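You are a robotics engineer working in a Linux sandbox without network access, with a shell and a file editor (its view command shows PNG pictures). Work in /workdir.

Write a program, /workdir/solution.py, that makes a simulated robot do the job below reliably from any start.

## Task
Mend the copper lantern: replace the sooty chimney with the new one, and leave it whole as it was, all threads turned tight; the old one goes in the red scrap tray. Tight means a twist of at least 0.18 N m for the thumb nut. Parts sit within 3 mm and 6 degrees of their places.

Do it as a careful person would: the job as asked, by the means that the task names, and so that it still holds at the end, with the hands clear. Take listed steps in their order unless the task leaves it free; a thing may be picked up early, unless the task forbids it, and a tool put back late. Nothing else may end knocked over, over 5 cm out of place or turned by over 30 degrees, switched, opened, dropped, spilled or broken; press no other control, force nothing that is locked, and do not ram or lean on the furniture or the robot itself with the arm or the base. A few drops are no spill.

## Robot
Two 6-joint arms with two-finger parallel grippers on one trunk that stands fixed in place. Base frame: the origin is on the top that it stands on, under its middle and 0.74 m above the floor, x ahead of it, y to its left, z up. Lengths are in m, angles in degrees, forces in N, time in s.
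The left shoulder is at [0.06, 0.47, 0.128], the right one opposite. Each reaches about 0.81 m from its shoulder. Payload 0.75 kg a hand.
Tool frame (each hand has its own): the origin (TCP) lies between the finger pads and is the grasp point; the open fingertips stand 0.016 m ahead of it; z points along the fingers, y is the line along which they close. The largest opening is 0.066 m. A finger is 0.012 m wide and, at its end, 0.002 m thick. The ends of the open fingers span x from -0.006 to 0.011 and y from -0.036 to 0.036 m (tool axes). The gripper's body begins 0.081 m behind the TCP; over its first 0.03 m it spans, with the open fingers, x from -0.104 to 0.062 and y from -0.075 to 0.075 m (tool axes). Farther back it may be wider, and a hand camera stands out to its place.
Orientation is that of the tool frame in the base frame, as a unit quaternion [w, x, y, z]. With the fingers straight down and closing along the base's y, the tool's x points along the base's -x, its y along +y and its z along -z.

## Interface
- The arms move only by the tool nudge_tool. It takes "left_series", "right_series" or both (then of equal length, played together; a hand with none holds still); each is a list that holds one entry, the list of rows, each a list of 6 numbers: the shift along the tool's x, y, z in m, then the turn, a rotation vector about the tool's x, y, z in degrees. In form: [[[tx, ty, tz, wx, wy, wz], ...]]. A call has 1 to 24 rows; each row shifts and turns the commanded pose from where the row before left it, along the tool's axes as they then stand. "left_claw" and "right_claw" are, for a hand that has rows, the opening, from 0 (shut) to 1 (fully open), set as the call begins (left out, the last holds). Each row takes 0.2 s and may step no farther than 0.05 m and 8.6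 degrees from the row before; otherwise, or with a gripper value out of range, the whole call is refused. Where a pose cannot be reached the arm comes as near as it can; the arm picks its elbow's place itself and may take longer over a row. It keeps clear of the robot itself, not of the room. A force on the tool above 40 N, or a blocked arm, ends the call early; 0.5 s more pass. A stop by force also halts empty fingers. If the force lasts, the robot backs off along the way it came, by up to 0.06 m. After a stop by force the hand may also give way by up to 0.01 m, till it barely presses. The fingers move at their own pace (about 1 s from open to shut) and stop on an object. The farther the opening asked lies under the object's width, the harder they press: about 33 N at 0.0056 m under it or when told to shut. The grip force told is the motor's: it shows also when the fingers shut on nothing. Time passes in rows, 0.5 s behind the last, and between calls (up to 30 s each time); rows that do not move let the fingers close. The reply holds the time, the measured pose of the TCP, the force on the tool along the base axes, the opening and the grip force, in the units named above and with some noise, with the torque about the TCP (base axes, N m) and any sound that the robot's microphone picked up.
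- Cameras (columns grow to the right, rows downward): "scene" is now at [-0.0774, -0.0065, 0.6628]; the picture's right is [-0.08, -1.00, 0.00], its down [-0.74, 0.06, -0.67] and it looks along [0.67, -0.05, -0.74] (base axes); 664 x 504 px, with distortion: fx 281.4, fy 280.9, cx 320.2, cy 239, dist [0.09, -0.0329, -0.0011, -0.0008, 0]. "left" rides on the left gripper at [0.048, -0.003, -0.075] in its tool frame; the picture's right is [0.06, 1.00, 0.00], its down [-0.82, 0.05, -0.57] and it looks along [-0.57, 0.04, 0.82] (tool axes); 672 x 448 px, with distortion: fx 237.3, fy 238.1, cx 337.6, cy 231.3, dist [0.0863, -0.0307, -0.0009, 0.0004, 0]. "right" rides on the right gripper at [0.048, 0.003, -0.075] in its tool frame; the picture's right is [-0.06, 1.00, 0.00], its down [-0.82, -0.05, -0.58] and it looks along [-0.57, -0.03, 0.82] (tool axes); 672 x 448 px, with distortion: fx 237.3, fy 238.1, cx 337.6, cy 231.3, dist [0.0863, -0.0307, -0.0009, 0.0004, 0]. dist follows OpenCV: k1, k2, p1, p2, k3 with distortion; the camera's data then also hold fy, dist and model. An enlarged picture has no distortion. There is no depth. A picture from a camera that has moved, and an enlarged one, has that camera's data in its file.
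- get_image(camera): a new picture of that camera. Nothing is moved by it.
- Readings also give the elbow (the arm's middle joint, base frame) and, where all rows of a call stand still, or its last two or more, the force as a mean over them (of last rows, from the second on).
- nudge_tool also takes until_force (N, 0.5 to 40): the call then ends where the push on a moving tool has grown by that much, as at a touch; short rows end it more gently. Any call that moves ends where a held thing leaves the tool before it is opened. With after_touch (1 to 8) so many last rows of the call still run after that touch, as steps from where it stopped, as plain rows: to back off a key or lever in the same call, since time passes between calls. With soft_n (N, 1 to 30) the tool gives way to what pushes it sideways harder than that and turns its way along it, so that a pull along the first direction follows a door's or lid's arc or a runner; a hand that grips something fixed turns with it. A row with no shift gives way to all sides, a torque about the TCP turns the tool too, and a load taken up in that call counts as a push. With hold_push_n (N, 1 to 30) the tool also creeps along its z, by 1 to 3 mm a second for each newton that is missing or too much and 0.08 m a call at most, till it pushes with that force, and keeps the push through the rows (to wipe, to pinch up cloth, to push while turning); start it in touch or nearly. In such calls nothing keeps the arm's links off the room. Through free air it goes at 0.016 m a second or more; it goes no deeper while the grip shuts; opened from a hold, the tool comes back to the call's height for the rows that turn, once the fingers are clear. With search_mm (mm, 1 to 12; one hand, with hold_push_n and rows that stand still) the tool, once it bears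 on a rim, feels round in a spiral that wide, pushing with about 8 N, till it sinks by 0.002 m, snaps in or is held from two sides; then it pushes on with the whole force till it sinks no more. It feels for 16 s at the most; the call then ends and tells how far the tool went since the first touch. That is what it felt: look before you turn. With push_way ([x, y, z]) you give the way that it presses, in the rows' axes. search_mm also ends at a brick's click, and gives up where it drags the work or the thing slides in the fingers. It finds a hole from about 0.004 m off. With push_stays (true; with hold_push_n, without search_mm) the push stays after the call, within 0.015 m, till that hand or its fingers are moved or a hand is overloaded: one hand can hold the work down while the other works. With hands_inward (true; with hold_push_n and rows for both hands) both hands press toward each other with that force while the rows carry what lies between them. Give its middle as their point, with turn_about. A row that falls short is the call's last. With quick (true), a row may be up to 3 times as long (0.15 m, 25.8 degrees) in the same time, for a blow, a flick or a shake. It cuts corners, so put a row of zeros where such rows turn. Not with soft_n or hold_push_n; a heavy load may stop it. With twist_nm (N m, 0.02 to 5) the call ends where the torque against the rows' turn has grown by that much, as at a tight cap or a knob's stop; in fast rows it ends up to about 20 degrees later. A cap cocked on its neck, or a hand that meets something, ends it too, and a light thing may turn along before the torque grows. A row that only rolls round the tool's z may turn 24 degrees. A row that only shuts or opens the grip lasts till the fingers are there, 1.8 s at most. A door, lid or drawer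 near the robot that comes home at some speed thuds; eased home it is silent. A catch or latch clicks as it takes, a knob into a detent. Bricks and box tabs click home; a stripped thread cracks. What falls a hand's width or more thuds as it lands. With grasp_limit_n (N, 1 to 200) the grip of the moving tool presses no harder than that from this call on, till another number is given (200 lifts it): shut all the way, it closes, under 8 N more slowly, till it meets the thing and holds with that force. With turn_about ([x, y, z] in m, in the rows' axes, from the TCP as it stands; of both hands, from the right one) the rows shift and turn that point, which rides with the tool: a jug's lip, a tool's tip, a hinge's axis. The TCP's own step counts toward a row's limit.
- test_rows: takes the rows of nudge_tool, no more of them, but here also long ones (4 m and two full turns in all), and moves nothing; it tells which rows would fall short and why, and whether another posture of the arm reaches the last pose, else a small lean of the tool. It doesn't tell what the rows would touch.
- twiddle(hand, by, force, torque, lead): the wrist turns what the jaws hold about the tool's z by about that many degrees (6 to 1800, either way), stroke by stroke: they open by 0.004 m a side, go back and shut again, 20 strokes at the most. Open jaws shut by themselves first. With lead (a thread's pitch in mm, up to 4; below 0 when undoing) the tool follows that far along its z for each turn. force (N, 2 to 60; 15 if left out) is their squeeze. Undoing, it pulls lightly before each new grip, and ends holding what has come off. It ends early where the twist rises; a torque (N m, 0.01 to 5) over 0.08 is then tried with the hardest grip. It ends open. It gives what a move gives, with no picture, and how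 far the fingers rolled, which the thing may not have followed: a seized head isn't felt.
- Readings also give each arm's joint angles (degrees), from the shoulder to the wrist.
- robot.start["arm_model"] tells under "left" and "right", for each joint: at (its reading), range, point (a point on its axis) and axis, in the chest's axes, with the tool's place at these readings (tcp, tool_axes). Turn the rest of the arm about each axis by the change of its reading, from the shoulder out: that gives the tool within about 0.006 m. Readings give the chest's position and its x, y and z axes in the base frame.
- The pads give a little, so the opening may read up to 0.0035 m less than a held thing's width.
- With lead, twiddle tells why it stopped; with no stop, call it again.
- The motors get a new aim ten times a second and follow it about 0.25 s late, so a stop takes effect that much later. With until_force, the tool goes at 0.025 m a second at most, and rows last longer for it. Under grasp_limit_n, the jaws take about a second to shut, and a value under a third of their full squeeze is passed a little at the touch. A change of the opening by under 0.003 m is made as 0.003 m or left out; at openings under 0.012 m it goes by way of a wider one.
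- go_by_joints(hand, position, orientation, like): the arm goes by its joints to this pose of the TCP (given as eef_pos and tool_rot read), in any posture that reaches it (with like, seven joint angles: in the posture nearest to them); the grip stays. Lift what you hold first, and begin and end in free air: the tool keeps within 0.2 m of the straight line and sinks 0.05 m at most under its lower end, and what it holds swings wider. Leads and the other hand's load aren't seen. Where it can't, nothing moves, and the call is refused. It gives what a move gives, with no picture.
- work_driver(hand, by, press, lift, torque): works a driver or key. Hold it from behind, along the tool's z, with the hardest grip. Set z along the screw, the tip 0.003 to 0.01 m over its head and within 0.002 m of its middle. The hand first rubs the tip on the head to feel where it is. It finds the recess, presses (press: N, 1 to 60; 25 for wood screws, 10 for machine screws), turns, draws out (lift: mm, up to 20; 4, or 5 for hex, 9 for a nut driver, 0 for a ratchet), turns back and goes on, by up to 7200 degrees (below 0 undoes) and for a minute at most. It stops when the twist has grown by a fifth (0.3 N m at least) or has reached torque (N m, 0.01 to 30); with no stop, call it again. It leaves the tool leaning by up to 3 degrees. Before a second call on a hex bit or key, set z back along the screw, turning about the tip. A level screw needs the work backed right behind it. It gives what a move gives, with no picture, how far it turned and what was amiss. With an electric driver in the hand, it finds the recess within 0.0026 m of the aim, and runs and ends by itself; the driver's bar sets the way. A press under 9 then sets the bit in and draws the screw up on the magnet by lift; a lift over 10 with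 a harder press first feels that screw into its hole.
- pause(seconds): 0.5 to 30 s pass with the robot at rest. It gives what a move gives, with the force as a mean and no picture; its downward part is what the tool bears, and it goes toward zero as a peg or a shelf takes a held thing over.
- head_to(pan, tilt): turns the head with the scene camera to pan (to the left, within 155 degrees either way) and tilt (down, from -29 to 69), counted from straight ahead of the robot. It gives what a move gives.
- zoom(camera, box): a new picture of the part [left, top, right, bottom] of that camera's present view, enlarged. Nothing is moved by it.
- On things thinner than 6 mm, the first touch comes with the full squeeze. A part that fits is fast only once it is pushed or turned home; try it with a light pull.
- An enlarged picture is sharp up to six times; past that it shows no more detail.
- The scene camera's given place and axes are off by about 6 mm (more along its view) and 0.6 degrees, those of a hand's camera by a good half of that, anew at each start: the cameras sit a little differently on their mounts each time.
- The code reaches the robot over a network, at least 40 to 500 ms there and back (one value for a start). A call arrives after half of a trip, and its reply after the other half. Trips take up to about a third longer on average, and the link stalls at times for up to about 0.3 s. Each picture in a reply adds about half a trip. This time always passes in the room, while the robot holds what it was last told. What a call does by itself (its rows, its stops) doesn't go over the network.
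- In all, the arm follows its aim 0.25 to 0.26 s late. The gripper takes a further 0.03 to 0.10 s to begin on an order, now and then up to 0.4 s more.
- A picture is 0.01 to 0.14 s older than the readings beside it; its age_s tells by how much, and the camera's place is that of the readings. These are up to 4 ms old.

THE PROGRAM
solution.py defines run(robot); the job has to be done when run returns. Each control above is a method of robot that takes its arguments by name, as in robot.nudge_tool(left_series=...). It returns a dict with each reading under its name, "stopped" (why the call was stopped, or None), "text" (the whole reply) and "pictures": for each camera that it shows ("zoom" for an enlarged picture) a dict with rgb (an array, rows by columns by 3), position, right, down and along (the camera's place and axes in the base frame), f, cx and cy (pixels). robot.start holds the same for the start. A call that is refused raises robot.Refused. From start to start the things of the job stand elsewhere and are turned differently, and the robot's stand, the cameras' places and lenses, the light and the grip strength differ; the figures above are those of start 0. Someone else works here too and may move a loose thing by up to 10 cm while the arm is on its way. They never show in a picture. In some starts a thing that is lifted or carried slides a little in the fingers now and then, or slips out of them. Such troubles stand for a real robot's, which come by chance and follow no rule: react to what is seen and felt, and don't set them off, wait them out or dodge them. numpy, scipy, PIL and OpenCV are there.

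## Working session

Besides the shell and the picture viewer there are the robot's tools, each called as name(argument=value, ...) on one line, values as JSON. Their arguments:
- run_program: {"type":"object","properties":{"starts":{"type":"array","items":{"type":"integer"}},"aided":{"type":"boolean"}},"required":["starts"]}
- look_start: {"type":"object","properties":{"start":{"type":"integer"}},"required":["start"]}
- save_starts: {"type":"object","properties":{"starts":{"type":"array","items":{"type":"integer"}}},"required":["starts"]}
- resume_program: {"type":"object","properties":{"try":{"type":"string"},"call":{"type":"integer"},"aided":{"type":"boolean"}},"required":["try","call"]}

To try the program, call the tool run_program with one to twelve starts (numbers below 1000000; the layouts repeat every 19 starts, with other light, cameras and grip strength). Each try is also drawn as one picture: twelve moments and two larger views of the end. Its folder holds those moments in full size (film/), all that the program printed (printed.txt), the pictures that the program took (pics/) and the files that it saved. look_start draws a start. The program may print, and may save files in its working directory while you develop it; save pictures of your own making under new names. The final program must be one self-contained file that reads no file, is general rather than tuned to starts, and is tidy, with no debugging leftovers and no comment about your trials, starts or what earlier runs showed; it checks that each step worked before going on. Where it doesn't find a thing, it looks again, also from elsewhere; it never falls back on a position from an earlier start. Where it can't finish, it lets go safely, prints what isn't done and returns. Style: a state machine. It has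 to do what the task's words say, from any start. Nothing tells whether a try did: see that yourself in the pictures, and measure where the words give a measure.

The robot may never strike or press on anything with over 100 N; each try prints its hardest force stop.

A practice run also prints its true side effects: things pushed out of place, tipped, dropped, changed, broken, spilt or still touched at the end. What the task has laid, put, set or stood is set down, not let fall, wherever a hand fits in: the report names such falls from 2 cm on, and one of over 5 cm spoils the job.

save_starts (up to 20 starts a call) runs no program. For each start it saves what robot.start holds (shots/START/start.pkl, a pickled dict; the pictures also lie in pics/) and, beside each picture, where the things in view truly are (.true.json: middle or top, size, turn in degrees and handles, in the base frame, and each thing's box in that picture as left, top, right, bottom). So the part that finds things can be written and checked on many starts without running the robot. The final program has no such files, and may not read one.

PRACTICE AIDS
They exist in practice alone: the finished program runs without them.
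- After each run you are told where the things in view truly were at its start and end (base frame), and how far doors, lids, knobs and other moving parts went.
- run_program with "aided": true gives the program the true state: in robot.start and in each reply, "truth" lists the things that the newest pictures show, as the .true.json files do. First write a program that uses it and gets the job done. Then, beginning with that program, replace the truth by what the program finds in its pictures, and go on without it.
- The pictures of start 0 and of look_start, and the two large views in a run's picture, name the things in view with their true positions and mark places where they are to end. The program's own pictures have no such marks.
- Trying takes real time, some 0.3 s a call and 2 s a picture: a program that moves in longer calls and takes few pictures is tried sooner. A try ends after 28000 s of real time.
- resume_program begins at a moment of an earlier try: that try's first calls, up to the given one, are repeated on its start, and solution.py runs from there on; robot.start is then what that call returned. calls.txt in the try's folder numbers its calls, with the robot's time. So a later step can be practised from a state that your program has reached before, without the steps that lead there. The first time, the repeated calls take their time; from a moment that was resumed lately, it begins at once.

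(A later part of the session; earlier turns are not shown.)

```bash
cd /workdir && cat src/g_job.py
```

```text
from f_hand import *
# ----------------------------------------------------------------------------
# The job
# ----------------------------------------------------------------------------

MOST_STEPS, MOST_TRIES = 160, 5
OUTLOOKS = [(0, 0, 0), (0.17, -0.12, 0), (0.17, 0.12, 0), (-0.17, 0, 0)]


class State(Enum):
    PREPARE = auto()
    SURVEY = auto()
    UNLOAD = auto()
    DECIDE = auto()
    STAND_UP = auto()
    DRAW_NEAR = auto()
    TAKE_OFF = auto()
    SET_ASIDE = auto()
    SCRAP = auto()
    PUT_ON = auto()
    SEAT_YOKE = auto()
    RUN_DOWN = auto()
    TIGHTEN = auto()
    PUT_BACK = auto()
    CHECK = auto()
    RECOVER = auto()
    GIVE_UP = auto()
    END = auto()


class Job:
    """The state machine. Each state is a method that gives the next state; most go back to DECIDE."""

    def __init__(self, robot):
        self.robot, self.world = robot, World()
        self.head = Camera(robot, "scene")
        self.hand, other = (Hand(robot, name, self.world) for name in ("right", "left"))
        self.hand.other, other.other = other, self.hand
        self.ready, self.yoke_gauged = False, True
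        self.home = None
        self.tightened, self.awkward = [], []
        self.troubles = Counter()

    def run(self, state=State.PREPARE):
        steps = 0
        while state is not State.END:
            steps += 1
            try:
                state = getattr(self, state.name.lower())() if steps < MOST_STEPS else self.give_up()
            except (Trouble, self.robot.Refused) as trouble:
                print(f"{state.name}: {trouble}")
                self.troubles[str(trouble)] += 1
                hopeless = self.troubles[str(trouble)] >= MOST_TRIES or sum(self.troubles.values()) >= 5 * MOST_TRIES
                state = State.GIVE_UP if hopeless else State.RECOVER

    # States

    def prepare(self):
        """Takes both arms out of the head's view, finds the board and readies the arm that is nearer to it."""
        hands = self.hand, self.hand.other
        for hand in hands:
            self.park(hand)
        boards = (find_board(self.turn_head(pan)) for pan in (0, -35, 35))
        self.world.board = next((board for board in boards if board is not None), None)
        if self.world.board is None:
            raise Trouble("the work board is not in sight")
        self.hand = min(hands, key=lambda hand: norm(hand.chain.shoulder - self.world.board[:3, 3]))
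        self.hand.jump(self.hand.joints)
        self.hand.calibrate()
        self.ready = True
        return State.SURVEY

    def survey(self):
        """Finds all loose things anew: with the head, and what that misses with the hand's camera from several sides."""
        world, hand, foot = self.world, self.hand, self.world.foot
        self.park(hand)
        sought = [part for part in world.parts if (part.base is None or part.doubted) and part is not hand.held]
        missed = [part.name for part in sought if part.entry and (part.doubted or not part.known)]
        strays = [part for part in sought if part.name in missed]
        for part in sought:
            part.put(None)
        search = Search(world, self.head)
        seen = [part for part in sought if search.find(part)]
        if foot.known and not hand.held:
            side = self.lantern_view(self.head)
            self.inspect(seen)
            for part in strays:
                self.seek_in_lantern(part, side)
        self.confirm([part for part in seen if part.base is None and (part in strays or part.fallen)])
        for place in OUTLOOKS:
            if not all(part.known for part in sought):
                self.overlook(apply(world.board, place), 0.33, 0.13)
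                search = hand.search()
                self.confirm([part for part in sought if not part.known and search.find(part) and part.entry])
        for part in sought:
            if not part.known and part is not world.old:
                raise Trouble(f"the {part.name} is nowhere to be seen")
        return State.UNLOAD if hand.held else State.DECIDE

    def unload(self):
        self.set_aside()
        return State.SURVEY

    def decide(self):
        world, held = self.world, self.hand.held
        self.glance()
        part, in_the_way = self.next_part()
        slack = self.next_slack()
        if held and (in_the_way or held not in (part, world.old)):
            return State.SET_ASIDE
        if held:
            return State.PUT_ON if held is part else State.SCRAP
        if self.next_fallen():
            return State.STAND_UP
        if world.yoke.base is world.foot and not (self.yoke_gauged or world.yoke.askew):
            return State.SEAT_YOKE
        if (part or slack) and self.lane():
            return State.DRAW_NEAR
        if in_the_way:
            return State.TAKE_OFF
        if world.old.base is world.foot or (world.old.known and not world.scrapped and part is not world.new):
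            return State.SCRAP
        if self.next_high():
            return State.RUN_DOWN
        if part:
            return State.PUT_ON
        if slack:
            return State.TIGHTEN
        return State.PUT_BACK if self.away() else State.CHECK

    def stand_up(self):
        """Turns a fallen part toward upright and lets it settle; one that lies upside down takes several rounds."""
        part = self.next_fallen()
        self.confirm([part])
        if not part.known:
            raise Trouble(f"the {part.name} is not where it seemed to lie")
        if not part.fallen:
            return State.DECIDE
        self.hand.gather(part)
        self.empty_hand()
        return State.SURVEY

    def draw_near(self):
        """Slides the lantern to a nearby free place within good reach, out of the way to the farthest thing."""
        world, hand = self.world, self.hand
        start, obstacles = world.foot.pose, hand.obstacles(world.foot)
        far = unit(max(((p.pose[:3, 3] - hand.chain.shoulder) * FLAT for p in (world.new, world.tray)), key=norm))

        def turn(shift):
            """How far the lantern may swing round as it trails the rod by which it is pulled."""
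            return abs(wrap(bearing(shift) - bearing(start[:3, 0]), np.pi)) * (1 - np.exp(-norm(shift) / (ROD_X * MM)))

        def cost(shift):
            off_line = abs(np.cross(far, start[:3, 3] + shift - hand.chain.shoulder)[2])
            return norm(shift) + 0.3 * turn(shift) ** 2 + 2 * max(0.0, 25 * MM - off_line)

        def room(tool):
            joints = hand.chain.inverse(tool)
            return 0.0 if joints is None else clearance(hand.body(joints, world.foot.opening), obstacles)

        def roomy(place, least):
            return min(room(place @ grasp @ pose([0, 0, -15 * MM])), clearance([(FOOT, shifted(place, 20 * MM * UP))], obstacles)) > least

        def free(shift):
            return (turn(shift) < 24 * DEG and self.handy(shifted(start, shift), 46 * MM) and world.inset(start[:3, 3] + shift) > 85 * MM
                    and all(roomy(shifted(start, share * shift), (4 + 9 * share) * MM) for share in (1, 0.75, 0.5, 0.25)))

        def access(grasp):
            return min(room(start @ grasp), room(hand.hover(world.foot, start @ grasp)), 12 * MM)

        grasp = max(hand.rod_grasps(), key=access)
        shift = next(filter(free, sorted(grid(0.3, 0.3, 5 * MM), key=cost)), None) if access(grasp) > 5 * MM else None
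        if shift is None:
            if world.new.base is None and clearance([(CHIMNEY, world.new.pose)], self.lane()) < 15 * MM:
                return self.set_aside(world.new)
            raise Trouble("the lantern cannot be brought within reach")
        if self.home is None:
            self.home = start
        hand.pull(shifted(start, shift), grasp)
        return State.SURVEY

    def take_off(self):
        part = self.next_part()[1][-1]
        if part.shape is NUT:
            self.tightened.clear()
            self.hand.unscrew(part)
        return self.set_aside(part)

    def set_aside(self, part=None):
        part = part or self.hand.held
        if not self.move(part, self.spots(part)):
            self.empty_hand()
            raise Trouble(f"there is no good way to set the {part.name} aside")
        return State.DECIDE

    def scrap(self):
        return self.deliver(self.world.old, self.tray_spots(), self.world.tray)

    def put_on(self):
        part = self.next_part()[0]
        if part is self.world.yoke:
            self.yoke_gauged = False
        return self.deliver(part, [part.seat], self.world.foot)

    def seat_yoke(self):
        """Makes sure that the yoke lies on the cowl, and does not hang on the ledge of a rod."""
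        hand, yoke = self.hand, self.world.yoke
        self.gauge_yoke()
        for _ in range(4):
            if not hand.seated(yoke) and hand.above_seat(yoke) < 2 * LEDGE:
                hand.shake_down(yoke)
                self.gauge_yoke()
        self.yoke_gauged = True
        return State.DECIDE

    def run_down(self):
        self.hand.run_down(self.next_high())
        return State.DECIDE

    def tighten(self):
        nut = self.next_slack()
        if self.hand.tighten(nut) < TIGHT:
            raise Trouble("a thumb nut does not come tight")
        self.tightened.append(nut)
        return State.DECIDE

    def put_back(self):
        self.hand.push(self.home)
        return State.SURVEY

    def check(self):
        """Looks the finished work over."""
        self.survey()
        if not self.world.old.known:
            raise Trouble("the sooty chimney is nowhere to be seen")
        if self.undone():
            return State.DECIDE
        self.park(self.hand)
        print("The lantern is mended.")
        return State.END

    def recover(self):
        """Gets clear and looks around; a part that is still held is then set down and taken anew."""
        self.hand.back_off()
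        return State.SURVEY if self.ready else State.PREPARE

    def give_up(self):
        """Gets clear, sets down what is held, puts the lantern back and tells what is left to do."""
        hand = self.hand
        self.attempt(hand.back_off)
        if hand.held:
            self.attempt(self.set_aside)
        self.attempt(self.empty_hand)
        if self.away() and self.world.foot.known and not hand.held:
            self.attempt(self.put_back)
        self.attempt(lambda: self.park(hand))
        print("Not done: " + ("; ".join(self.undone()) or "the last check") + ".")
        return State.END

    def attempt(self, step):
        try:
            step()
        except (Trouble, self.robot.Refused) as trouble:
            print(f"GIVE_UP: {trouble}")

    # How far the work is

    def next_part(self):
        """The lowest part that is not in its place, and the parts that have to come off the lantern for it."""
        world = self.world
        stack = [world.new, world.globe, world.cowl, world.yoke]
        for k, part in enumerate(stack + world.nuts):
            if not self.hand.seated(part):
                over = (stack + world.nuts)[k:] if part in stack else [part]
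                return part, [p for p in over if p.base is world.foot]
        return None, []

    def next_fallen(self):
        world = self.world
        return next((p for p in world.parts if p.known and p.fallen and not (p is world.old and world.scrapped)), None)

    def next_high(self):
        """A nut that sits on its rod and has yet to be run down."""
        high = [nut for nut in self.world.nuts if self.hand.seated(nut) and self.hand.above_seat(nut) > 2.2 * MM]
        return high[0] if high and not self.tightened else None

    def next_slack(self):
        """The nut to tighten next: the higher one, the other, and the first once more, as the yoke settles."""
        slack = [nut for nut in self.world.nuts if nut not in self.tightened[-1:]]
        return max(slack, key=lambda nut: self.hand.seated(nut) and nut.local[2, 3]) if len(self.tightened) < 3 else None

    def away(self):
        foot = self.world.foot
        return self.home is not None and not (foot.known and norm(gap(foot.pose, self.home)[:2]) < 25 * MM)

    def undone(self):
        world = self.world
        left = [f"the {p.name} is not in its place" for p in [world.new] + world.parts[4:] if not self.hand.seated(p)]
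        left += ["the thumb nuts are not tightened"] * (self.next_slack() is not None)
        left += ["the sooty chimney is not in the tray"] * (not world.scrapped)
        return left + ["the lantern is not back where it stood"] * self.away()

    # Looking around

    def park(self, hand):
        hand.travel(pose(hand.chain.shoulder * FLAT + [0.22, 0, 0.36], fingers_down(0)))

    def turn_head(self, pan):
        self.robot.head_to(pan=pan, tilt=55)
        self.head.lens = View(self.robot.get_image(camera="scene")["pictures"]["scene"])
        return self.head.lens

    def overlook(self, place, height, short=0.0):
        """Takes the hand to that height over a place, or that far short of it."""
        hand = self.hand
        way = (place - hand.chain.shoulder) * FLAT
        reach = np.clip(norm(way) - short, 0.15, np.sqrt(0.565 ** 2 - (height + 0.08) ** 2))
        hand.travel(pose(place + height * UP + unit(way) * reach - way, fingers_down(bearing(way))))

    def inspect(self, seen):
        """Looks at the lantern from above, and corrects the head's camera and the places it saw by what that shows."""
        hand, foot = self.hand, self.world.foot
        before = foot.pose
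        self.overlook(before[:3, 3], 0.235)
        hand.look(foot, 30 * MM)
        hand.look(foot)
        error = (foot.pose - before)[:3, 3]
        self.head.error = self.head.error + error
        self.world.board = shifted(self.world.board, error)
        for part in seen:
            if part is not foot:
                part.put(shifted(part.pose, error))

    def confirm(self, parts):
        """Looks from close by at how these loose parts lie, and forgets any that only seemed to be lying there."""
        for part in [] if self.hand.held else parts:
            for short in (0.09, 0.0):
                self.overlook(part.points.mean(0) * FLAT, 0.245, short)
                if self.hand.search().find(part) or not part.fallen:
                    break
            else:
                part.put(None)

    def lantern_view(self, camera):
        """A picture of the lantern, with the camera's pose in the frame of its foot."""
        foot = self.world.foot
        view = camera.picture(foot.points, 30 * MM)
        view.pose = inv(foot.pose) @ view.pose
        return view

    def seek_in_lantern(self, part, side):
        """Notes a part as being on the lantern if it shows in or askew on its seat, both from above and in the view side."""
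        hand, foot = self.hand, self.world.foot
        stack = self.world.group(foot)[1:]
        if any(np.allclose(other.seat, part.seat) and other.shape is part.shape for other in stack):
            return
        others = [(FOOT, np.eye(4))] + [(other.shape, other.local) for other in stack]
        fingers = hand.fingers(inv(foot.pose) @ hand.tool, hand.width)
        above, fits = self.lantern_view(hand), []
        for T in part.landings():
            T = above.fit([(part.shape, T)], others + fingers, T, [4 * MM] * 3 + [3 * DEG] * 3, 12 * MM)[0] @ T
            motion, share = side.fit([(part.shape, T)], others, T, [1.5 * MM, 1.5 * MM, 3 * MM] + [2 * DEG] * 3)
            T = motion @ T
            motion, again = above.fit([(part.shape, T)], others + fingers, T, [1 * MM] * 3 + [1 * DEG] * 3)
            fits.append((min(share, again), motion @ T))
        share, T = max(fits, key=lambda fit: fit[0])
        if share > PLAIN:
            part.put(T, foot)

    def gauge_yoke(self):
        """Measures with the head, which sees them from the side, how high and how level the yoke sits on the rods."""
        world, foot, yoke = self.world, self.world.foot, self.world.yoke
        self.park(self.hand)
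        view = self.head.picture(foot.points, 15 * MM)
        motion, share = view.fit([(FOOT, foot.pose), (COWL, world.cowl.pose)], world.shapes(without=[foot, world.cowl]),
                                 yoke.pose, [8 * MM] * 3 + [1 * DEG, 1 * DEG, 2 * DEG], 12 * MM)
        lantern, fits = motion @ foot.pose, []
        for height, slope in ((0, 0), (5, 0), (16, 0), (0, 5), (0, -5), (10, 7), (10, -7)):
            guess = lantern @ yoke.seat @ pose(height * MM * UP, rot([0, slope * DEG, 0]))
            shift, found = view.fit([(YOKE, guess)], [(FOOT, lantern)], guess,
                                    [0.5 * MM, 0.3 * MM, 3 * MM, 1 * DEG, 3 * DEG, 0.3 * DEG], 3 * MM, 1)
            fits.append((found, inv(lantern) @ shift @ guess))
        found, local = max(fits, key=lambda fit: fit[0])
        if min(share, found) < SEEN:
            yoke.doubted = share > SEEN
            raise Trouble("the yoke is not to be seen on the rods")
        yoke.put(local, foot)
        if self.hand.seated(yoke):
            yoke.put(yoke.seat, foot)

    def glance(self):
        """Checks with the head that the loose things which it can see stand where they were."""
        hand = self.hand
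        search = Search(self.world, self.head, hand.body(hand.joints, hand.width))
        for part in self.world.parts:
            if part.base is None and part.known and search.misses(part):
                search.find(part)

    # Moving parts

    def handy(self, place, spare):
        """Whether the hand reaches both nuts from straight above, with that much to spare, of a lantern at place."""
        return all(self.hand.chain.spare_reach(place @ nut.seat @ nut.grasp(0, 0)) > spare for nut in self.world.nuts)

    def lane(self):
        """The strip to keep free between the arm and a lantern that has yet to be drawn near, as a list of (shape, pose)."""
        foot = self.world.foot
        if not foot.known or self.handy(foot.pose, 32 * MM):
            return []
        way = (self.hand.chain.shoulder - foot.pose[:3, 3]) * FLAT
        return [(FOOT, shifted(foot.pose, share * way)) for share in np.linspace(0, 0.6, 8)]

    def spots(self, part):
        """Free places on the board within easy reach, the best first."""
        world = self.world
        taken = ground_plan(self.hand.obstacles(part) + self.lane())
        places = apply(world.board, grid(*BOARD_SIZE - 2 * (part.shape.radius * (not part.round) * 0.7 + 40 * MM), 15 * MM))
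        room = taken.query(places[:, :2])[0] - np.linalg.norm(part.shape.points[:, :2], axis=1).max()
        reach = np.linalg.norm((places - self.hand.chain.shoulder) * FLAT, axis=1)
        off_lantern = np.linalg.norm((places - world.foot.pose[:3, 3]) * FLAT, axis=1) if world.foot.known else np.inf
        off_mast = np.linalg.norm(places * FLAT, axis=1)
        way = np.linalg.norm((places - part.pose[:3, 3]) * FLAT, axis=1)
        cost = (abs(reach - 0.37) + 0.5 * way + 6 * np.maximum(0.06 - room, 0) + 4 * np.maximum(reach - 0.48, 0)
                + 3 * np.maximum(0.17 - off_lantern, 0) + 3 * np.maximum(0.2 - off_mast, 0) + np.maximum(0.08 - world.inset(places), 0))
        chosen = []
        for k in np.argsort(cost):
            if room[k] > 20 * MM and all(norm(places[k] - other) > 35 * MM for other in chosen + self.awkward):
                chosen.append(places[k])
        return [upright(place, self.hand.outward(pose(place))) for place in chosen[:12]]

    def tray_spots(self):
        """Places on the tray's floor, those that the board supports and that are nearest first."""
        tray = self.world.tray.pose

        def cost(place):
            place = apply(tray, place)
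            return norm(place - self.hand.chain.shoulder) + 3 * max(0.0, 20 * MM - self.world.inset(place))

        return [pose(place + TRAY_FLOOR * UP) for place in sorted(grid(46 * MM, 20 * MM, 22 * MM), key=cost)[:4]]

    def move(self, part, goals, base=None):
        """Picks a part up, or sets it down if it is held, for one of these poses on base, the earlier the better.

        Gives False if no grip suits both ends of its way.
        """
        hand, world = self.hand, self.world
        leans = np.radians(range(0, 11 if world.foot in (base, part.base) else 76, 5))
        if part.fallen:
            return False
        if hand.held:
            leans = [lean for lean in [np.arctan2(-part.local[0, 2], -part.local[2, 2])] if abs(lean) < leans[-1] + 8 * DEG]
        least, plan = np.inf, None
        for lean in leans:
            cost = 3 * lean + (lean > 2 * DEG)
            if cost < least:
                here, yaw = (0.0, None) if hand.held else hand.stance(part, part.pose, lean, part.lift if part.base else 0)
                for rank, goal in enumerate(goals):
                    if cost + here + 0.3 * rank < least:
                        there, turn = hand.stance(part, base.pose @ goal if base else goal, lean, part.lift if base else 0)
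                        if cost + here + 0.3 * rank + there < least:
                            least, plan = cost + here + 0.3 * rank + there, (yaw, lean, goal, turn)
        if plan:
            yaw, lean, goal, turn = plan
            if hand.held:
                hand.place(goal, turn, base)
                hand.look(part, 10 * MM)
            else:
                hand.pick(part, yaw, lean)
        return plan is not None

    def empty_hand(self):
        if self.hand.held:
            self.hand.unload(self.spots(self.hand.held))

    def deliver(self, part, goals, base):
        """Takes a part on toward a pose on base, by way of the board if one grip won't do."""
        if self.move(part, goals, base):
            return State.DECIDE
        if part.base is None:
            self.awkward.append(part.pose[:3, 3])
        return self.set_aside(part)


def run(robot):
    Job(robot).run()
```

```bash
cd /workdir && sed -n 1,340p src/f_hand.py
```

```text
from e_world import *
# ----------------------------------------------------------------------------
# A hand: it looks, finds its way, picks, places and turns nuts
# ----------------------------------------------------------------------------

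PITCH, THREAD, LEDGE = 1 * MM, 6 * MM, 5 * MM
STROKE = 300 * DEG
SNUG, TIGHT, FULL_TWIST = 0.06, 0.19, 0.235
WRIST_STIFFNESS = 0.18 / DEG
LEVERS = np.array([0.5, 0.5, 0.35, 0.2, 0.2, 0.08])


class Route:
    """The way of a hand, opened to that width, to a target. What it holds is carried low, over bare board."""

    def __init__(self, hand, target, width):
        self.hand, self.width, self.obstacles = hand, width, hand.obstacles(hand.held)
        self.ends = [hand.joints, hand.joints_for(target, near=False)]
        self.end_rooms = [self.room(joints) for joints in self.ends]
        if self.end_rooms[1] < 2 * MM:
            raise Trouble("there is no room for the hand")

    def room(self, joints):
        body, held = self.hand.body(joints, self.width), self.hand.held
        return clearance(body + ([(held.shape, body[0][1] @ held.local)] if held else []), self.obstacles)

    def spare(self, joints, wanted):
        """The room in a posture beyond what is wanted; less will do near an end that has less."""
        least = (room - 1.5 * MM + 6 * wanted * norm(LEVERS * (joints - end)) for room, end in zip(self.end_rooms, self.ends))
        return self.room(joints) - min(wanted, *least)

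    def clear(self, a, b, wanted):
        length, middle = norm(LEVERS * (b - a)), (a + b) / 2
        spare = self.spare(middle, wanted)
        safe = max(spare, 3 * MM)
        if spare < 0 or 2 * safe > length:
            return spare >= 0
        return self.clear(a, middle - (b - a) * safe / length, wanted) and self.clear(middle + (b - a) * safe / length, b, wanted)

    def stops(self):
        """Postures above and around both ends and the middle of the way."""
        chain = self.hand.chain
        for share, radii in ((0, (0.05, 0.10, 0.16)), (1, (0.05, 0.10, 0.16)), (0.5, (0.13,))):
            tool = between(*map(chain.forward, self.ends), share)
            side = np.cross(unit((tool[:3, 3] - chain.shoulder) * FLAT), UP)
            around = [0 * side] + [rot(UP * k * np.pi / 4) @ side * radius for radius in radii for k in range(8)]
            for place in (tool[:3, 3] + shift + up * UP for up in (0.008, 0.05, 0.11, 0.18, 0.25) for shift in around):
                tries = (chain.inverse(pose(place, rot(side * lean * DEG) @ tool[:3, :3])) for lean in (0, 12, 25))
                yield from [joints for joints in tries if steerable(joints, 15 * DEG)][:1]

    def costs(self, stops):
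        """The cost of going straight from each of these postures to each other one."""
        hand = self.hand
        costs = 0.12 + np.linalg.norm(LEVERS * (stops - stops[:, None]), axis=2)
        if hand.held:
            places = np.array([(hand.chain.forward(joints) @ hand.held.local)[:3, 3] for joints in stops])
            on_way = np.linspace(places[:, None], places[None], 17)[1::2]
            radius = np.linalg.norm(hand.held.shape.points[:, :2], axis=1).mean() + 25 * MM
            beside = ground_plan(self.obstacles).query(on_way[..., :2], eps=0.2, distance_upper_bound=radius)[0]
            hazard = (on_way[..., 2] / (30 * MM) + 10 * np.clip((radius - beside) / (20 * MM), 0, 1)
                      + 7 * np.clip(1 - hand.world.inset(on_way) / (60 * MM), 0, 1.5))
            costs += hazard.mean(0) * np.linalg.norm(places - places[:, None], axis=2)
        return costs

    def search(self, wanted):
        """The cheapest way found that keeps that much room, or None. A leg is only tested once a way needs it."""
        if not self.hand.held and self.clear(*self.ends, wanted):
            return self.ends[1:]
        stops = np.array(self.ends + [joints for joints in self.stops() if self.spare(joints, wanted) > 0])
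        costs, clear = self.costs(stops), lru_cache(None)(lambda a, b: self.clear(stops[a], stops[b], wanted))
        for blocked in range(1200):
            onward = dijkstra(costs, indices=1, return_predecessors=True)[1]
            way = [0, onward[0]]
            while way[-1] > 1:
                way.append(onward[way[-1]])
            if way[-1] < 0:
                break
            a, b = next((leg for leg in zip(way, way[1:]) if not clear(*leg)), (0, 0))
            if a == b:
                return list(stops[way[1:]])
            costs[a, b] = costs[b, a] = np.inf
            costs[[a, b]] += 0.02 * (min(a, b) > 1) + 0.0005 * blocked
        return None

    def postures(self):
        for wanted in (22 * MM, 13 * MM, 7 * MM):
            way = self.search(wanted)
            if way:
                return way
        raise Trouble("there is no clear way")


class Hand(Arm):
    known = True

    def __init__(self, robot, name, world):
        super().__init__(robot, name)
        self.world, self.held, self.other = world, None, None
        self.camera = Camera(robot, name)
        self.given = self.mount = inv(self.read) @ self.camera.lens.pose
        self.free_twists = []

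    @property
    def pose(self):
        return self.tool

    # Looking

    def fingers(self, tool, width, shapes=FINGERS):
        return [(shapes[side], tool @ pose([0, side * width / 2, 0])) for side in (-1, 1)]

    @property
    def lens(self):
        self.camera.lens.pose = self.tool @ self.mount
        return self.camera.lens

    def picture(self, points, margin):
        view = self.camera.picture(points, margin, self.lens)
        self.given, view.pose = inv(self.read) @ view.pose, self.tool @ self.mount
        return view

    def search(self):
        return Search(self.world, self, self.fingers(self.tool, self.width) + [(MAST, np.eye(4))])

    def calibrate(self):
        """Finds where the camera sits on the hand from the fingertips in its picture, against another background if need be."""
        fits = []
        for turn in (0, 60, -120):
            self.roll(turn * DEG)
            edges = self.fingers(self.tool, self.width, FINGER_EDGES)
            view = self.picture(np.vstack([apply(T, shape.points) for shape, T in edges]), 10 * MM)
            view.pose = self.tool @ self.given
            for guess in (pose(view.pose[:3, 2] * depth * MM) for depth in (0, -3, 3, -6, 6, -9, 9)):
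                motion, share = view.fit([(shape, guess @ T) for shape, T in edges], [], guess @ self.tool,
                                         [4 * MM] * 3 + [0.3 * DEG] * 3, search=12 * MM)
                fits.append((share, inv(motion @ guess @ self.tool) @ view.pose))
            share, self.mount = max(fits, key=lambda fit: fit[0])
            if share > 0.95:
                return
        if share < 0.8:
            raise Trouble("the hand's camera does not show the fingertips")

    def look(self, part, search=4 * MM):
        """Measures a part, the lantern if it stands in that, and what the hand holds."""
        world = self.world
        base = part.base or part
        group = world.group(base)
        view = self.picture(np.vstack([p.points for p in group + [self.held] if p]), search + 4 * MM)
        if self.held:
            self.fit_held(view)
        if world.cowl in group:
            group = [p for p in group if p.shape is not CHIMNEY]
        rods_hidden = self.held is world.yoke and part is world.foot
        if part.fallen:
            T, share = self.fit_part(view, part, pose(part.points.mean(0)), [search, search, 2 * MM] + [4 * DEG] * 3, search)
            part.put(T)
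        else:
            share = self.fit_group(view, group, search, may_turn=not rods_hidden)
            if share > SEEN and not rods_hidden:
                share = self.fit_group(view, [p for p in group if p is base or not (p.play or p is part)], 2 * MM)
        if part is not base and share > SEEN:
            T, share = self.fit_part(view, part, part.pose, [2 * MM] * 3 + [0.5 * DEG, (0.5 if part.round else 3) * DEG, 3 * DEG], 6 * MM)
            part.put(inv(base.pose) @ T, base)
        if share < SEEN:
            part.doubted = True
            raise Trouble(f"the {part.name} is not where it was")
        if self.seated(part):
            part.put(part.nearest_seat(), base)
            base.put(shifted(base.pose, (T - part.pose)[:3, 3] * FLAT))

    def fit_group(self, view, group, search, may_turn=True):
        """Fits parts as one body, trying several turns. Gives the share of their edges that were found."""
        others = self.world.shapes(without=group) + self.fingers(self.tool, self.width)
        tilt_by = (0.7 * DEG + search * 1.5) * (1 if group[0] is self.world.foot else 0.3)
        spread = [search, search, 1.5 * MM + search / 6, tilt_by, tilt_by, (1 * DEG + search * 4) * may_turn]
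        if group[0] is self.world.tray:
            spread[2:5] = 0, 0, 0
        frame = pose(np.mean([apply(p.pose, p.shape.middle) for p in group], 0))
        turns = (-3, 0, 3) if may_turn and search > 6 * MM and not group[0].round else (0,)
        fits = []
        for turn in (0, 10, 20) if group[0].shape is NUT else turns:
            guess = frame @ upright([0, 0, 0], turn * DEG) @ inv(frame)
            motion, share = view.fit([(p.shape, guess @ p.pose) for p in group], others, frame, spread, search)
            fits.append((motion @ guess, share))
        motion, share = max(fits, key=lambda fit: fit[1])
        if share > SEEN:
            self.adopt(group[0], motion)
            view.pose = self.tool @ self.mount
        return share

    def adopt(self, part, motion):
        """As the part stands level at a known height, the rest of its fitted motion is the hand's error."""
        seen = inv(self.tool) @ motion @ part.pose
        self.correct(seen[:3, 3], gap(motion @ part.pose, levelled(part.pose, motion))[2:5])
        part.put(levelled(part.pose, self.tool @ seen @ inv(part.pose)))

    def fit_part(self, view, part, frame, spread, search):
        """Fits one part alone, a nut from several turns and the yoke from several tilts. Gives its pose and share."""
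        others = self.world.shapes(without=[part]) + self.fingers(self.tool, self.width)
        fits = []
        for turn in (0, -10, 10) if part.shape in (NUT, YOKE) else (0,):
            guess = part.pose @ pose(axes=rot(turn * DEG * np.eye(3)[2 if part.round else 1]))
            motion, share = view.fit(part.whole(guess) if part.fallen else [(part.shape, guess)], others, frame, spread, search)
            fits.append((motion @ guess, share - 0.03 * (turn != 0)))
        return max(fits, key=lambda fit: fit[1])

    def fit_held(self, view):
        """Measures how the held part sits, also if it has slid down between the fingers."""
        part, noted, fits = self.held, self.held.pose, []
        spread = [2 * MM, 0.5 * MM, 2 * MM, 1 * DEG, 3 * DEG, (5 if part.shape is NUT else 1) * DEG]
        for slide in (0, 7, 14):
            part.put(inv(self.tool) @ shifted(noted, -slide * MM * UP), self)
            T, share = self.fit_part(view, part, self.tool @ PINCH, spread, 6 * MM)
            fits.append((T, share - (PLAIN - SEEN) * (slide > 0)))
            if share > PLAIN:
                break
        T, share = max(fits, key=lambda fit: fit[1])
        part.put(inv(self.tool) @ (T if share > SEEN else noted), self)

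    # Finding its way

    def outward(self, place):
        return bearing(place[:3, 3] - self.chain.shoulder)

    def body(self, joints, width):
        tool, points, axes = self.chain.links(joints)
        along = unit(points[4] - points[2])
        forearm = pose(points[2], np.array([np.cross(axes[4], along), axes[4], along]).T)
        return [(PALM, tool), (FOREARM, forearm)] + self.fingers(tool, width)

    def obstacles(self, part):
        """All that is in the way of the hand while it handles that part."""
        things = self.world.shapes(self.world.group(part) if part else ())
        robot = [(MAST, np.eye(4)), (ARM_BASE, pose(self.chain.shoulder * FLAT))]
        return things + robot + self.other.body(self.other.joints, self.other.width)

    def travel(self, target, opening=None):
        """Goes to a pose by a way that keeps clear of everything known."""
        self.move_on()
        if opening and self.width > opening + 4 * MM:
            self.relax(opening=opening)
        for joints in Route(self, target, max(self.width, opening or 0)).postures():
            self.sweep(joints, opening=opening)

    def stance(self, part, place, lean, lift):
        """The cost and the yaw of the best way to grip, with that lean, a part that is at place.

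        The camera faces outward if it can, but toward the lantern to put a nut on, so that it sees the rod.
        """
        obstacles, floor = self.obstacles(part), self.world.level(place[:3, 3]) - 6 * MM
        options = []
        for yaw in np.arange(0, 360, 10 if part.round else 180) * DEG:
            tool = place @ part.grasp(yaw, lean)
            tools = [shifted(tool, 6 * MM * UP), shifted(tool, (lift + 14 * MM) * UP), self.hover(part, tool)]
            spare = min(self.chain.spare_reach(T) for T in tools)
            turn = abs(wrap(bearing(np.cross(tool[:3, 1], UP)) - self.outward(place)))
            if (12 if self.held else 18) * MM < spare < 0.35 and turn < 155 * DEG:
                if part.shape is NUT and self.held and lift:
                    turn = abs(wrap(bearing(-tool[:3, 0]) - bearing((self.world.foot.pose - place)[:3, 3]))) + 0.3 * turn
                options.append((0.2 * turn + 0.04 / spare, yaw, tools))
        best = (np.inf, 0.0)
        for cost, yaw, tools in sorted(options, key=lambda option: option[0]):
            if cost > best[0]:
                break
            room = FAR
            for joints in (self.chain.inverse(T) for T in tools):
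                if room > 4 * MM:
                    room = min(room, clearance(self.body(joints, part.opening), obstacles, floor)) if steerable(joints) else 0
            if room > 4 * MM:
                best = min(best, (cost + max(0.0, 0.03 / room - 1.5), yaw))
        return best

    def can_stoop(self, tool, part):
        """Whether the hand has the reach and the room to handle a part low down in that pose."""
        obstacles, floor = self.obstacles(part), self.world.level(tool[:3, 3])
        for T in (tool, self.hover(part, tool), shifted(tool, 25 * MM * UP)):
            joints = self.chain.inverse(T)
            if not steerable(joints, 16 * DEG) or min(*(joints - self.chain.low), *(self.chain.high - joints)) < 4 * DEG:
                return False
            body = self.body(joints, part.opening)
            if clearance(body[:2], obstacles, floor) < 8 * MM or clearance(body[2:], obstacles, floor) < 1 * MM:
                return False
        return True

    def hover(self, part, tool, above=15 * MM):
        """The pose behind a grasp in which the fingertips stand that far above the part."""
        return tool @ pose([0, 0, -max(min(part.shape.top - part.grip, 1.7 * part.width), 8 * MM) - 2 * MM - above])

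    # Picking and placing

    def creep(self, target, step=2.5 * MM, firm=3.5 * MM, led=False):
        """Inches up or down the vertical through the target, or as the rods lead. False if something bears."""
        way = np.sign(target[2, 3] - self.tool[2, 3])
        ahead = 0.0
        for _ in range(60):
            before, height = self.joints, self.tool[2, 3]
            left = way * (target[2, 3] - height)
            if left < 0.8 * MM:
                return True
            asked = ahead + min(step if ahead == 0 else step / 2, left)
            self.inch(pose([*(self.tool if led else target)[:2, 3], height + way * asked], target))
            gone = way * (self.tool[2, 3] - height)
            ahead = asked - max(gone, 0)
            if ahead > firm or (way < 0 and ahead > 1.5 * MM and self.force[2] > 9):
                break
            if abs(gone) > 0.5 * asked:
                self.learn(before)
                ahead = 0.0
        return False

    def touch_down(self, rest):
        """Sinks until something bears, and once more if the joints may only have stuck. False if that is well above the pose rest."""
        low = shifted(rest, -14 * MM * UP)
        self.creep(shifted(rest, 6 * MM * UP), firm=8 * MM)
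        if not self.creep(low) and (self.force[2] < 9 or self.tool[2, 3] > rest[2, 3] + 3 * MM):
            self.creep(low)
        return self.tool[2, 3] < rest[2, 3] + 12 * MM

    def wiggle(self, reach=3 * MM):
        """Rocks the wrist so that the fingertips sweep to and fro, in one level direction after another, and twist."""
        rates = self.chain.jacobian(self.joints, PINCH[:3, 3])[[0, 1, 5], 3:]
        moves = [reach * (np.sin(k * np.pi / 4) * rot(UP * (k // 8) * 75 * DEG)[:, 0] + 7 * np.sin(k * np.pi * 5 / 24) * UP)
                 for k in range(1, 49)]
        self.send([self.aim + np.r_[0, 0, 0, np.linalg.solve(rates, move)] for move in moves])

    def shut(self, part, squeeze):
        self.relax(4, opening=0, grasp_limit_n=squeeze)
        if not self.feels(part):
            part.doubted = part.base is None
            raise Trouble(f"the fingers missed the {part.name}")

    def feels(self, part):
        return abs(self.width + 0.5 * MM - part.width) < 3 * MM

    def above_seat(self, part, side=1):
        """How far the highest side of a part (with side -1, its lowest) is above its seat."""
        miss = inv(self.world.foot.pose @ part.seat) @ part.pose
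        return miss[2, 3] + side * (np.sin(tilt(miss)) * part.width / 2 if part.round else abs(miss[2, 0]) * ROD_X * MM)

    def seated(self, part):
```

```bash
cd /workdir && sed -n 341,680p src/f_hand.py
```

```text
        """Whether a part is in its place in the lantern, a nut anywhere on its thread."""
        limit = {YOKE: LEDGE / 2, NUT: THREAD + 3.3 * MM}.get(part.shape, 3.3 * MM)
        return part.base is self.world.foot and not part.askew and self.above_seat(part) < limit

    def seize(self, part, grasp):
        """Closes in on a part by sight and grips it; grasp() is the pose for that."""
        self.travel(self.hover(part, grasp()), part.opening)
        self.look(part, 20 * MM)
        self.settle(self.hover(part, grasp(), 3 * MM), 1.2 * MM, 2 * MM, 4)
        self.look(part)
        self.settle(grasp() @ pose([0, 0, -2 * MM]), 1.5 * MM, 3 * MM, 2)
        self.settle(grasp(), 0.8 * MM, 1 * MM, 5)
        self.shut(part, part.squeeze)

    def rod_grasps(self):
        """Poses on the lantern for gripping its nearer rod, low down so that a pull does not tip it; the straightest first."""
        foot = self.world.foot
        outward = self.outward(foot.pose) - bearing(foot.pose[:3, 0])
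        off = wrap(outward, np.pi)
        rod = upright([0, 0, 0], outward - off) @ pose([-ROD_X * MM, 0, 0])
        return [rod @ foot.grasp(yaw, 75 * DEG) for yaw in sorted(np.radians(range(-35, 36, 5)), key=lambda yaw: abs(yaw - off))]

    def pull(self, goal, grasp):
        """Draws the lantern, which is too heavy to lift, over the board to goal."""
        foot = self.world.foot
        step = inv(foot.pose) @ goal
        self.seize(foot, lambda: foot.pose @ grasp)
        self.slide(step)
        self.release(foot)

    def push(self, goal):
        """Pushes the lantern over the board to goal, with both open fingertips against its foot."""
        foot = self.world.foot
        way = gap(np.eye(4), inv(foot.pose) @ goal)
        step = upright(way[:3], np.clip(way[5], -10 * DEG, 10 * DEG))
        touch = upright([0, 0, 0], bearing(step[:3, 3])) @ pose([-58 * MM, 0, 26 * MM], fingers_down(0, 58 * DEG)) @ inv(PINCH)
        back = -unit(step[:3, 3])
        self.travel(foot.pose @ shifted(touch, 30 * MM * back + 15 * MM * UP), WIDEST)
        self.look(foot, 25 * MM)
        self.settle(foot.pose @ shifted(touch, 6 * MM * back), 2 * MM, 2 * MM, 4)
        self.glide(foot.pose @ touch)
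        self.slide(step)
        self.glide(shifted(self.tool, 30 * MM * foot.pose[:3, :3] @ back + 15 * MM * UP))

    def slide(self, step):
        """Takes the lantern along by step, a motion in its own frame. What the load does to the joints is not kept."""
        foot = self.world.foot
        sag, play = self.sag.copy(), self.play.copy()
        start, target = self.tool, foot.pose @ step @ inv(foot.pose) @ self.tool
        for share in (0.1, 0.2, 0.35, 0.55, 0.8, 1, 1):
            if norm(gap(self.tool, target)[:2]) > 5 * MM:
                self.glide(between(start, target, share), 5 * MM)
        self.sag, self.play = sag, play
        foot.put(levelled(foot.pose, self.tool @ inv(start)))
        self.relax()

    def pick(self, part, yaw, lean):
        first = bearing(part.pose[:3, 1])
        self.pick_up(part, lambda: part.pose @ part.grasp(yaw + (first - bearing(part.pose[:3, 1])) * part.round, lean))

    def gather(self, part):
        """Picks up a fallen part across its axis, with the fingers coming from its top as nearly as they can."""
        axis = part.pose[:3, 2]

        def grasp(axes):
            point = apply(part.pose, part.grip * UP)
            point[2] = max(point[2] - 3 * MM, self.world.level(point) + 6.5 * MM)
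            return pose(point, rot(np.cross(axis, part.pose[:3, 2])) @ axes) @ inv(PINCH)

        def cost(axes):
            off_axis, lean = np.arccos(np.clip(-axes[:, 2] @ np.array([axis, UP]).T, -1, 1))
            turn = abs(wrap(bearing(np.cross(axes[:, 1], UP)) - self.outward(part.pose)))
            return part.off_end(off_axis) + 2 * max(0.0, lean - 36 * DEG) + 2 * abs(axes[2, 1]) + 0.05 * turn

        ways = [part.pose[:3, :3] @ fingers_down(yaw * DEG, lean * DEG)
                for yaw in range(90, 450, 10 if part.round else 180) for lean in range(-180, 180, 5)]
        way = next((axes for axes in sorted(ways, key=cost) if axes[2, 2] < -0.4 and self.can_stoop(grasp(axes), part)), None)
        if way is None:
            raise Trouble(f"the hand cannot get at the fallen {part.name}")
        self.pick_up(part, lambda: grasp(way))

    def pick_up(self, part, grasp):
        self.seize(part, grasp)
        in_lantern = part.base is self.world.foot
        part.put(inv(self.tool) @ part.pose, self)
        self.held = part
        if in_lantern:
            self.draw_off()
        else:
            self.settle(shifted(self.tool, 10 * MM * UP), 3 * MM, 2.5 * MM, 4)

    def draw_off(self):
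        """Lifts the held part clear of the lantern; if it is stuck, lets go of it where it was."""
        part, foot = self.held, self.world.foot
        start, local, height = self.tool, inv(foot.pose) @ part.pose, self.above_seat(part, -1)
        free = shifted(start, (max(part.entry - height, 0) + 3 * MM) * UP)
        if not self.creep(free, 3.5 * MM, 7 * MM, led=part.shape is YOKE) and part.shape is YOKE:
            self.wiggle()
            self.creep(free, 3.5 * MM, 7 * MM, led=True)
        self.look(foot, 6 * MM)
        if self.above_seat(part, 0) < min(height + part.entry, 2 * part.entry - 4 * MM) / 2 + 1 * MM:
            self.creep(start, led=True)
            self.let_go(local, foot)
            raise Trouble(f"the {part.name} does not come off")
        self.settle(shifted(start, (max(part.lift - height, 0) + 10 * MM) * UP), 3 * MM, 2.5 * MM, 4)

    def place(self, goal, yaw, base=None):
        """Sets the held part down at goal, a pose on base, with the hand turned by yaw in the goal's frame."""
        part, foot = self.held, self.world.foot

        def tool(height):
            grasp = inv(part.local)
            spin = yaw - bearing(np.cross(grasp[:3, 1], UP))
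            spin -= 0 if part.round else wrap(spin, np.pi)
            return shifted((base.pose if base else np.eye(4)) @ goal @ upright([0, 0, 0], spin) @ grasp, height * UP)

        if base is foot:
            (self.thread if part.shape is YOKE else self.insert)(tool)
            self.let_go(upright((inv(foot.pose) @ part.pose)[:3, 3] * FLAT + goal[2, 3] * UP + THREAD * (part.shape is NUT) * UP), foot)
            return
        self.travel(tool((part.lift if base else 0) + 14 * MM))
        if base and self.lens.shows(base.points).mean() > 0.75:
            self.look(base, 25 * MM)
        else:
            self.fit_held(self.picture(part.points, 10 * MM))
        if base:
            self.settle(tool(part.lift + 8 * MM), 4 * MM, 7 * MM, 2)
            self.glide(tool(12 * MM))
        if not self.touch_down(tool(0)):
            raise Trouble(f"the {part.name} does not touch down where it should")
        floor = (base.pose @ goal if base else goal)[2, 3]
        self.let_go(upright([*part.pose[:2, 3], floor], bearing(part.pose[:3, 0])), None)

    def insert(self, tool):
        """Lowers the held part into its seat, feeling around if it meets the rim; tool(height) is the pose for that."""
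        part, foot = self.held, self.world.foot
        rest = THREAD * (part.shape is NUT)
        self.travel(tool(part.lift + 14 * MM))
        self.look(foot, 15 * MM)
        if part.lift > part.entry:
            self.settle(tool(part.lift + 5 * MM), 1.2 * MM, 3 * MM, 4)
            self.settle(tool(part.entry + 10 * MM), 2 * MM, 4 * MM, 2)
        for misses in range(14):
            radius = np.sqrt(max(misses - 0.5, 0)) * 1.2 * MM
            aside = foot.pose[:3, :3] @ (rot(UP * 2.4 * misses)[:, 0] * [radius, 0.55 * radius, 0])
            self.enter(lambda height: shifted(tool(height), aside))
            self.creep(shifted(tool(rest - 4 * MM), aside))
            self.look(foot)
            if self.above_seat(part) < rest + 0.45 * (part.entry - rest):
                return
            self.creep(shifted(self.tool, 3 * MM * UP), 3.5 * MM, 7 * MM)
        raise Trouble(f"the {part.name} does not go into its place")

    def enter(self, tool):
        """Lines the held part up by sight just above the rim of its seat, and lowers it a little past that."""
        entry = self.held.entry
        self.settle(tool(entry + 4 * MM), 0.8 * MM, 1.5 * MM, 4)
        self.look(self.world.foot)
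        self.settle(tool(entry + 2.5 * MM), 0.35 * MM, 1 * MM, 5)
        self.creep(tool(entry - 2 * MM), 1.5 * MM)

    def thread(self, tool):
        """Wiggles the held yoke onto the rods and past the ledge where their threads end.

        As it hides the rods, it is first held crosswise to see how they stand to the cowl, which then stands in for them.
        """
        yoke, foot = self.held, self.world.foot
        above = tool(yoke.lift + 14 * MM)
        self.travel(above @ upright([0, 0, 0], np.copysign(90 * DEG, -self.joints_for(above, near=False)[5])))
        self.look(self.world.cowl, 15 * MM)
        self.sweep(self.joints_for(tool(yoke.lift + 12 * MM)))
        self.look(foot, 10 * MM)
        self.enter(tool)
        for reach in (3 * MM, 5 * MM):
            self.wiggle(reach)
            self.lower(tool(yoke.entry - 5 * MM))
            self.look(foot)
            if self.above_seat(yoke) < yoke.entry - 1.5 * MM:
                break
        else:
            self.draw_off()
            raise Trouble("the yoke does not go onto the rods")
        for height in (LEDGE - 3 * MM, -2 * MM):
            self.lower(tool(height))
            self.wiggle()

    def lower(self, target):
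        if target[2, 3] < self.tool[2, 3]:
            self.creep(target, led=True)

    def shake_down(self, yoke):
        """Grips the yoke toward its higher end and wiggles that past the ledge."""
        foot = self.world.foot
        spot = pose(apply(yoke.local, [np.clip(yoke.local[2, 0] / (3 * DEG), -1, 1) * 28 * MM, 0, 0]))
        yaw = np.pi * (abs(wrap(bearing(foot.pose[:3, 0]) - self.outward(foot.pose))) > 90 * DEG)
        self.seize(yoke, lambda: foot.pose @ spot @ yoke.grasp(yaw, 0))
        self.lower(shifted(self.tool, -3 * MM * UP))
        self.wiggle()
        self.relax()
        self.release(yoke)

    def let_go(self, local, base):
        """Notes where the held part now stands and releases it."""
        part, self.held = self.held, None
        part.put(local, base)
        self.relax()
        self.release(part)

    def release(self, part):
        self.relax(opening=part.opening)
        self.glide(self.hover(part, self.tool))

    def back_off(self):
        """Gets clear after a mishap, keeping hold of a part that is still between the fingers."""
        self.jump(self.joints - USUAL_SAG)
        if self.held and not self.feels(self.held):
            self.held.put(None)
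            self.held = None
        if not self.held:
            self.relax(opening=max(self.width + 10 * MM * (self.squeeze > 3), 30 * MM))
        rise = min(0.25 - self.tool[2, 3], 40 * MM + (self.held.lift if self.held else 0))
        for way in (UP if self.held else -self.tool[:3, 2], unit(UP - unit(self.tool[:3, 3] - self.chain.shoulder))):
            target = shifted(self.tool, rise * way)
            if rise > 0 and self.chain.inverse(target) is not None:
                self.glide(target, 8 * MM)
                break

    def unload(self, spots):
        """Lowers the held part onto one of these spots, nearly upright or else as it will rest on the way there, and lets go."""
        part, options = self.held, []
        for rank, spot in enumerate(spots):
            for turn in np.radians([0, 50, -50, 100, -100, 150, -150]):
                for lean in np.radians(range(-60, 76, 3)):
                    axes = fingers_down(self.outward(spot) + turn, lean) @ part.local[:3, :3]
                    tool = shifted(part.shape.resting(axes), spot[:3, 3]) @ inv(part.local)
                    unrest = min(abs(part.off_end(tilt(axes)) - slope) + slope / 2 for slope in (0, *part.slopes))
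                    options.append((unrest + 0.06 * abs(turn) + 0.015 * rank, tool))
        for _, tool in sorted(options, key=lambda option: option[0]):
            if self.can_stoop(tool, part):
                self.travel(shifted(tool, 20 * MM * UP))
                self.touch_down(tool)
                self.let_go(None, None)
                return
        raise Trouble(f"there is no room to set the {part.name} down")

    # Turning nuts

    def at_nut(self, nut, turn=0.0, firm=False):
        """The pose for gripping a nut on its rod: on the wrist's axis for long strokes, mid-pad for firm ones."""
        tool = pose(nut.pose[:3, 3] + nut.grip * UP, fingers_down(self.outward(nut.pose) + turn)) @ inv(PINCH)
        return tool if firm else tool @ pose([PINCH[0, 3], 0, -1 * MM])

    def visit(self, nut):
        self.travel(self.hover(nut, self.at_nut(nut)), nut.opening)
        self.look(nut, 15 * MM)
        self.settle(self.hover(nut, self.at_nut(nut), 0), 1.5 * MM, 2 * MM, 3)
        self.look(nut)

    def grip_nut(self, nut, turn, squeeze, firm=False):
        """Rolls the open fingers round the nut to that turn, centres them on it by sight and shuts them."""
        self.roll(self.joints_for(self.at_nut(nut, turn))[5] - self.joints[5])
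        T, share = self.fit_part(self.picture(nut.points, 12 * MM), nut, nut.pose, [3 * MM] * 3 + [0, 0, 5 * DEG], 7 * MM)
        if share < SEEN:
            raise Trouble("the thumb nut is not between the fingers")
        foot = self.world.foot
        foot.put(shifted(foot.pose, (T - nut.pose)[:3, 3] * FLAT))
        self.settle(self.at_nut(nut, turn, firm), 0.8 * MM, 1.2 * MM, 4)
        self.shut(nut, squeeze)

    def turn_nut(self, nut, angle, firm=False):
        """Turns the gripped nut clockwise by angle. Gives the twist against that, with the wrist's friction."""
        if firm:
            start, count = self.chain.forward(self.aim) @ PINCH, int(np.ceil(abs(angle) / (7 * DEG)))
            self.send([self.chain.inverse(start @ upright([0, 0, 0], angle * (k + 1) / count) @ inv(PINCH)) for k in range(count)])
        else:
            self.roll(angle)
        height = min(self.above_seat(nut) - PITCH * angle / (2 * np.pi), THREAD)
        nut.put(nut.seat @ upright(height * UP, bearing(nut.local[:3, 0]) - angle), nut.base)
        return np.sign(angle) * (self.torque[2] + WRIST_STIFFNESS * (self.aim[5] - self.joints[5])) / 2

    def unscrew(self, nut):
        """Turns a nut up to the end of its thread."""
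        self.visit(nut)
        height = self.above_seat(nut)
        if height < 2 * MM:
            height = 0.0
            self.grip_nut(nut, -30 * DEG, 60, firm=True)
            self.turn_nut(nut, -60 * DEG, firm=True)
            self.relax(opening=nut.opening)
        for _ in range(max(2, int(np.ceil((THREAD + 0.6 * PITCH - height) / PITCH * 2 * np.pi / STROKE)))):
            self.grip_nut(nut, -STROKE / 2, 12)
            self.turn_nut(nut, -STROKE)
            self.relax(opening=nut.opening)
        self.leave(nut)

    def run_down(self, nut):
        """Turns a nut down with a light grip. It stops short of the yoke, which would rock under a single nut."""
        self.visit(nut)
        height = self.above_seat(nut)
        way = THREAD if height > THREAD - 1.3 * MM else height - 0.8 * MM
        for _ in range(round(way / PITCH * 2 * np.pi / STROKE)):
            self.grip_nut(nut, STROKE / 2, 12)
            self.inch(shifted(self.tool, -0.7 * MM * UP))
            self.turn_nut(nut, STROKE / 2 - 6 * DEG)
            self.free_twists.append(self.turn_nut(nut, 6 * DEG))
            self.turn_nut(nut, STROKE / 2)
            self.relax(opening=nut.opening)
        self.leave(nut)
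        if self.above_seat(nut) > THREAD - 1.3 * MM:
            raise Trouble("a thumb nut does not take on its thread")

    def tighten(self, nut):
        """Turns a nut on with a firm grip until it takes the full twist or slips in the fingers. Gives the twist reached."""
        self.visit(nut)
        for _ in range(24):
            self.grip_nut(nut, 30 * DEG, 60, firm=True)
            twists, turned, done = [SNUG], 0, False
            while turned < 60 and not done:
                step = 8 if max(twists[-2:]) < SNUG else 3
                twists.append(self.turn_nut(nut, step * DEG, firm=True) - np.median(self.free_twists))
                turned += step
                slips = max(twists) > 0.8 * TIGHT and twists[-1] < 0.6 * max(twists)
                done = slips or np.mean(twists[-2:]) > FULL_TWIST
            self.relax()
            self.relax(opening=nut.opening)
            if done:
                break
        self.leave(nut)
        return max(twists)

    def leave(self, nut):
        self.glide(self.hover(nut, self.tool))
        self.roll(self.joints_for(self.at_nut(nut))[5] - self.joints[5])
        self.look(nut, 8 * MM)
```

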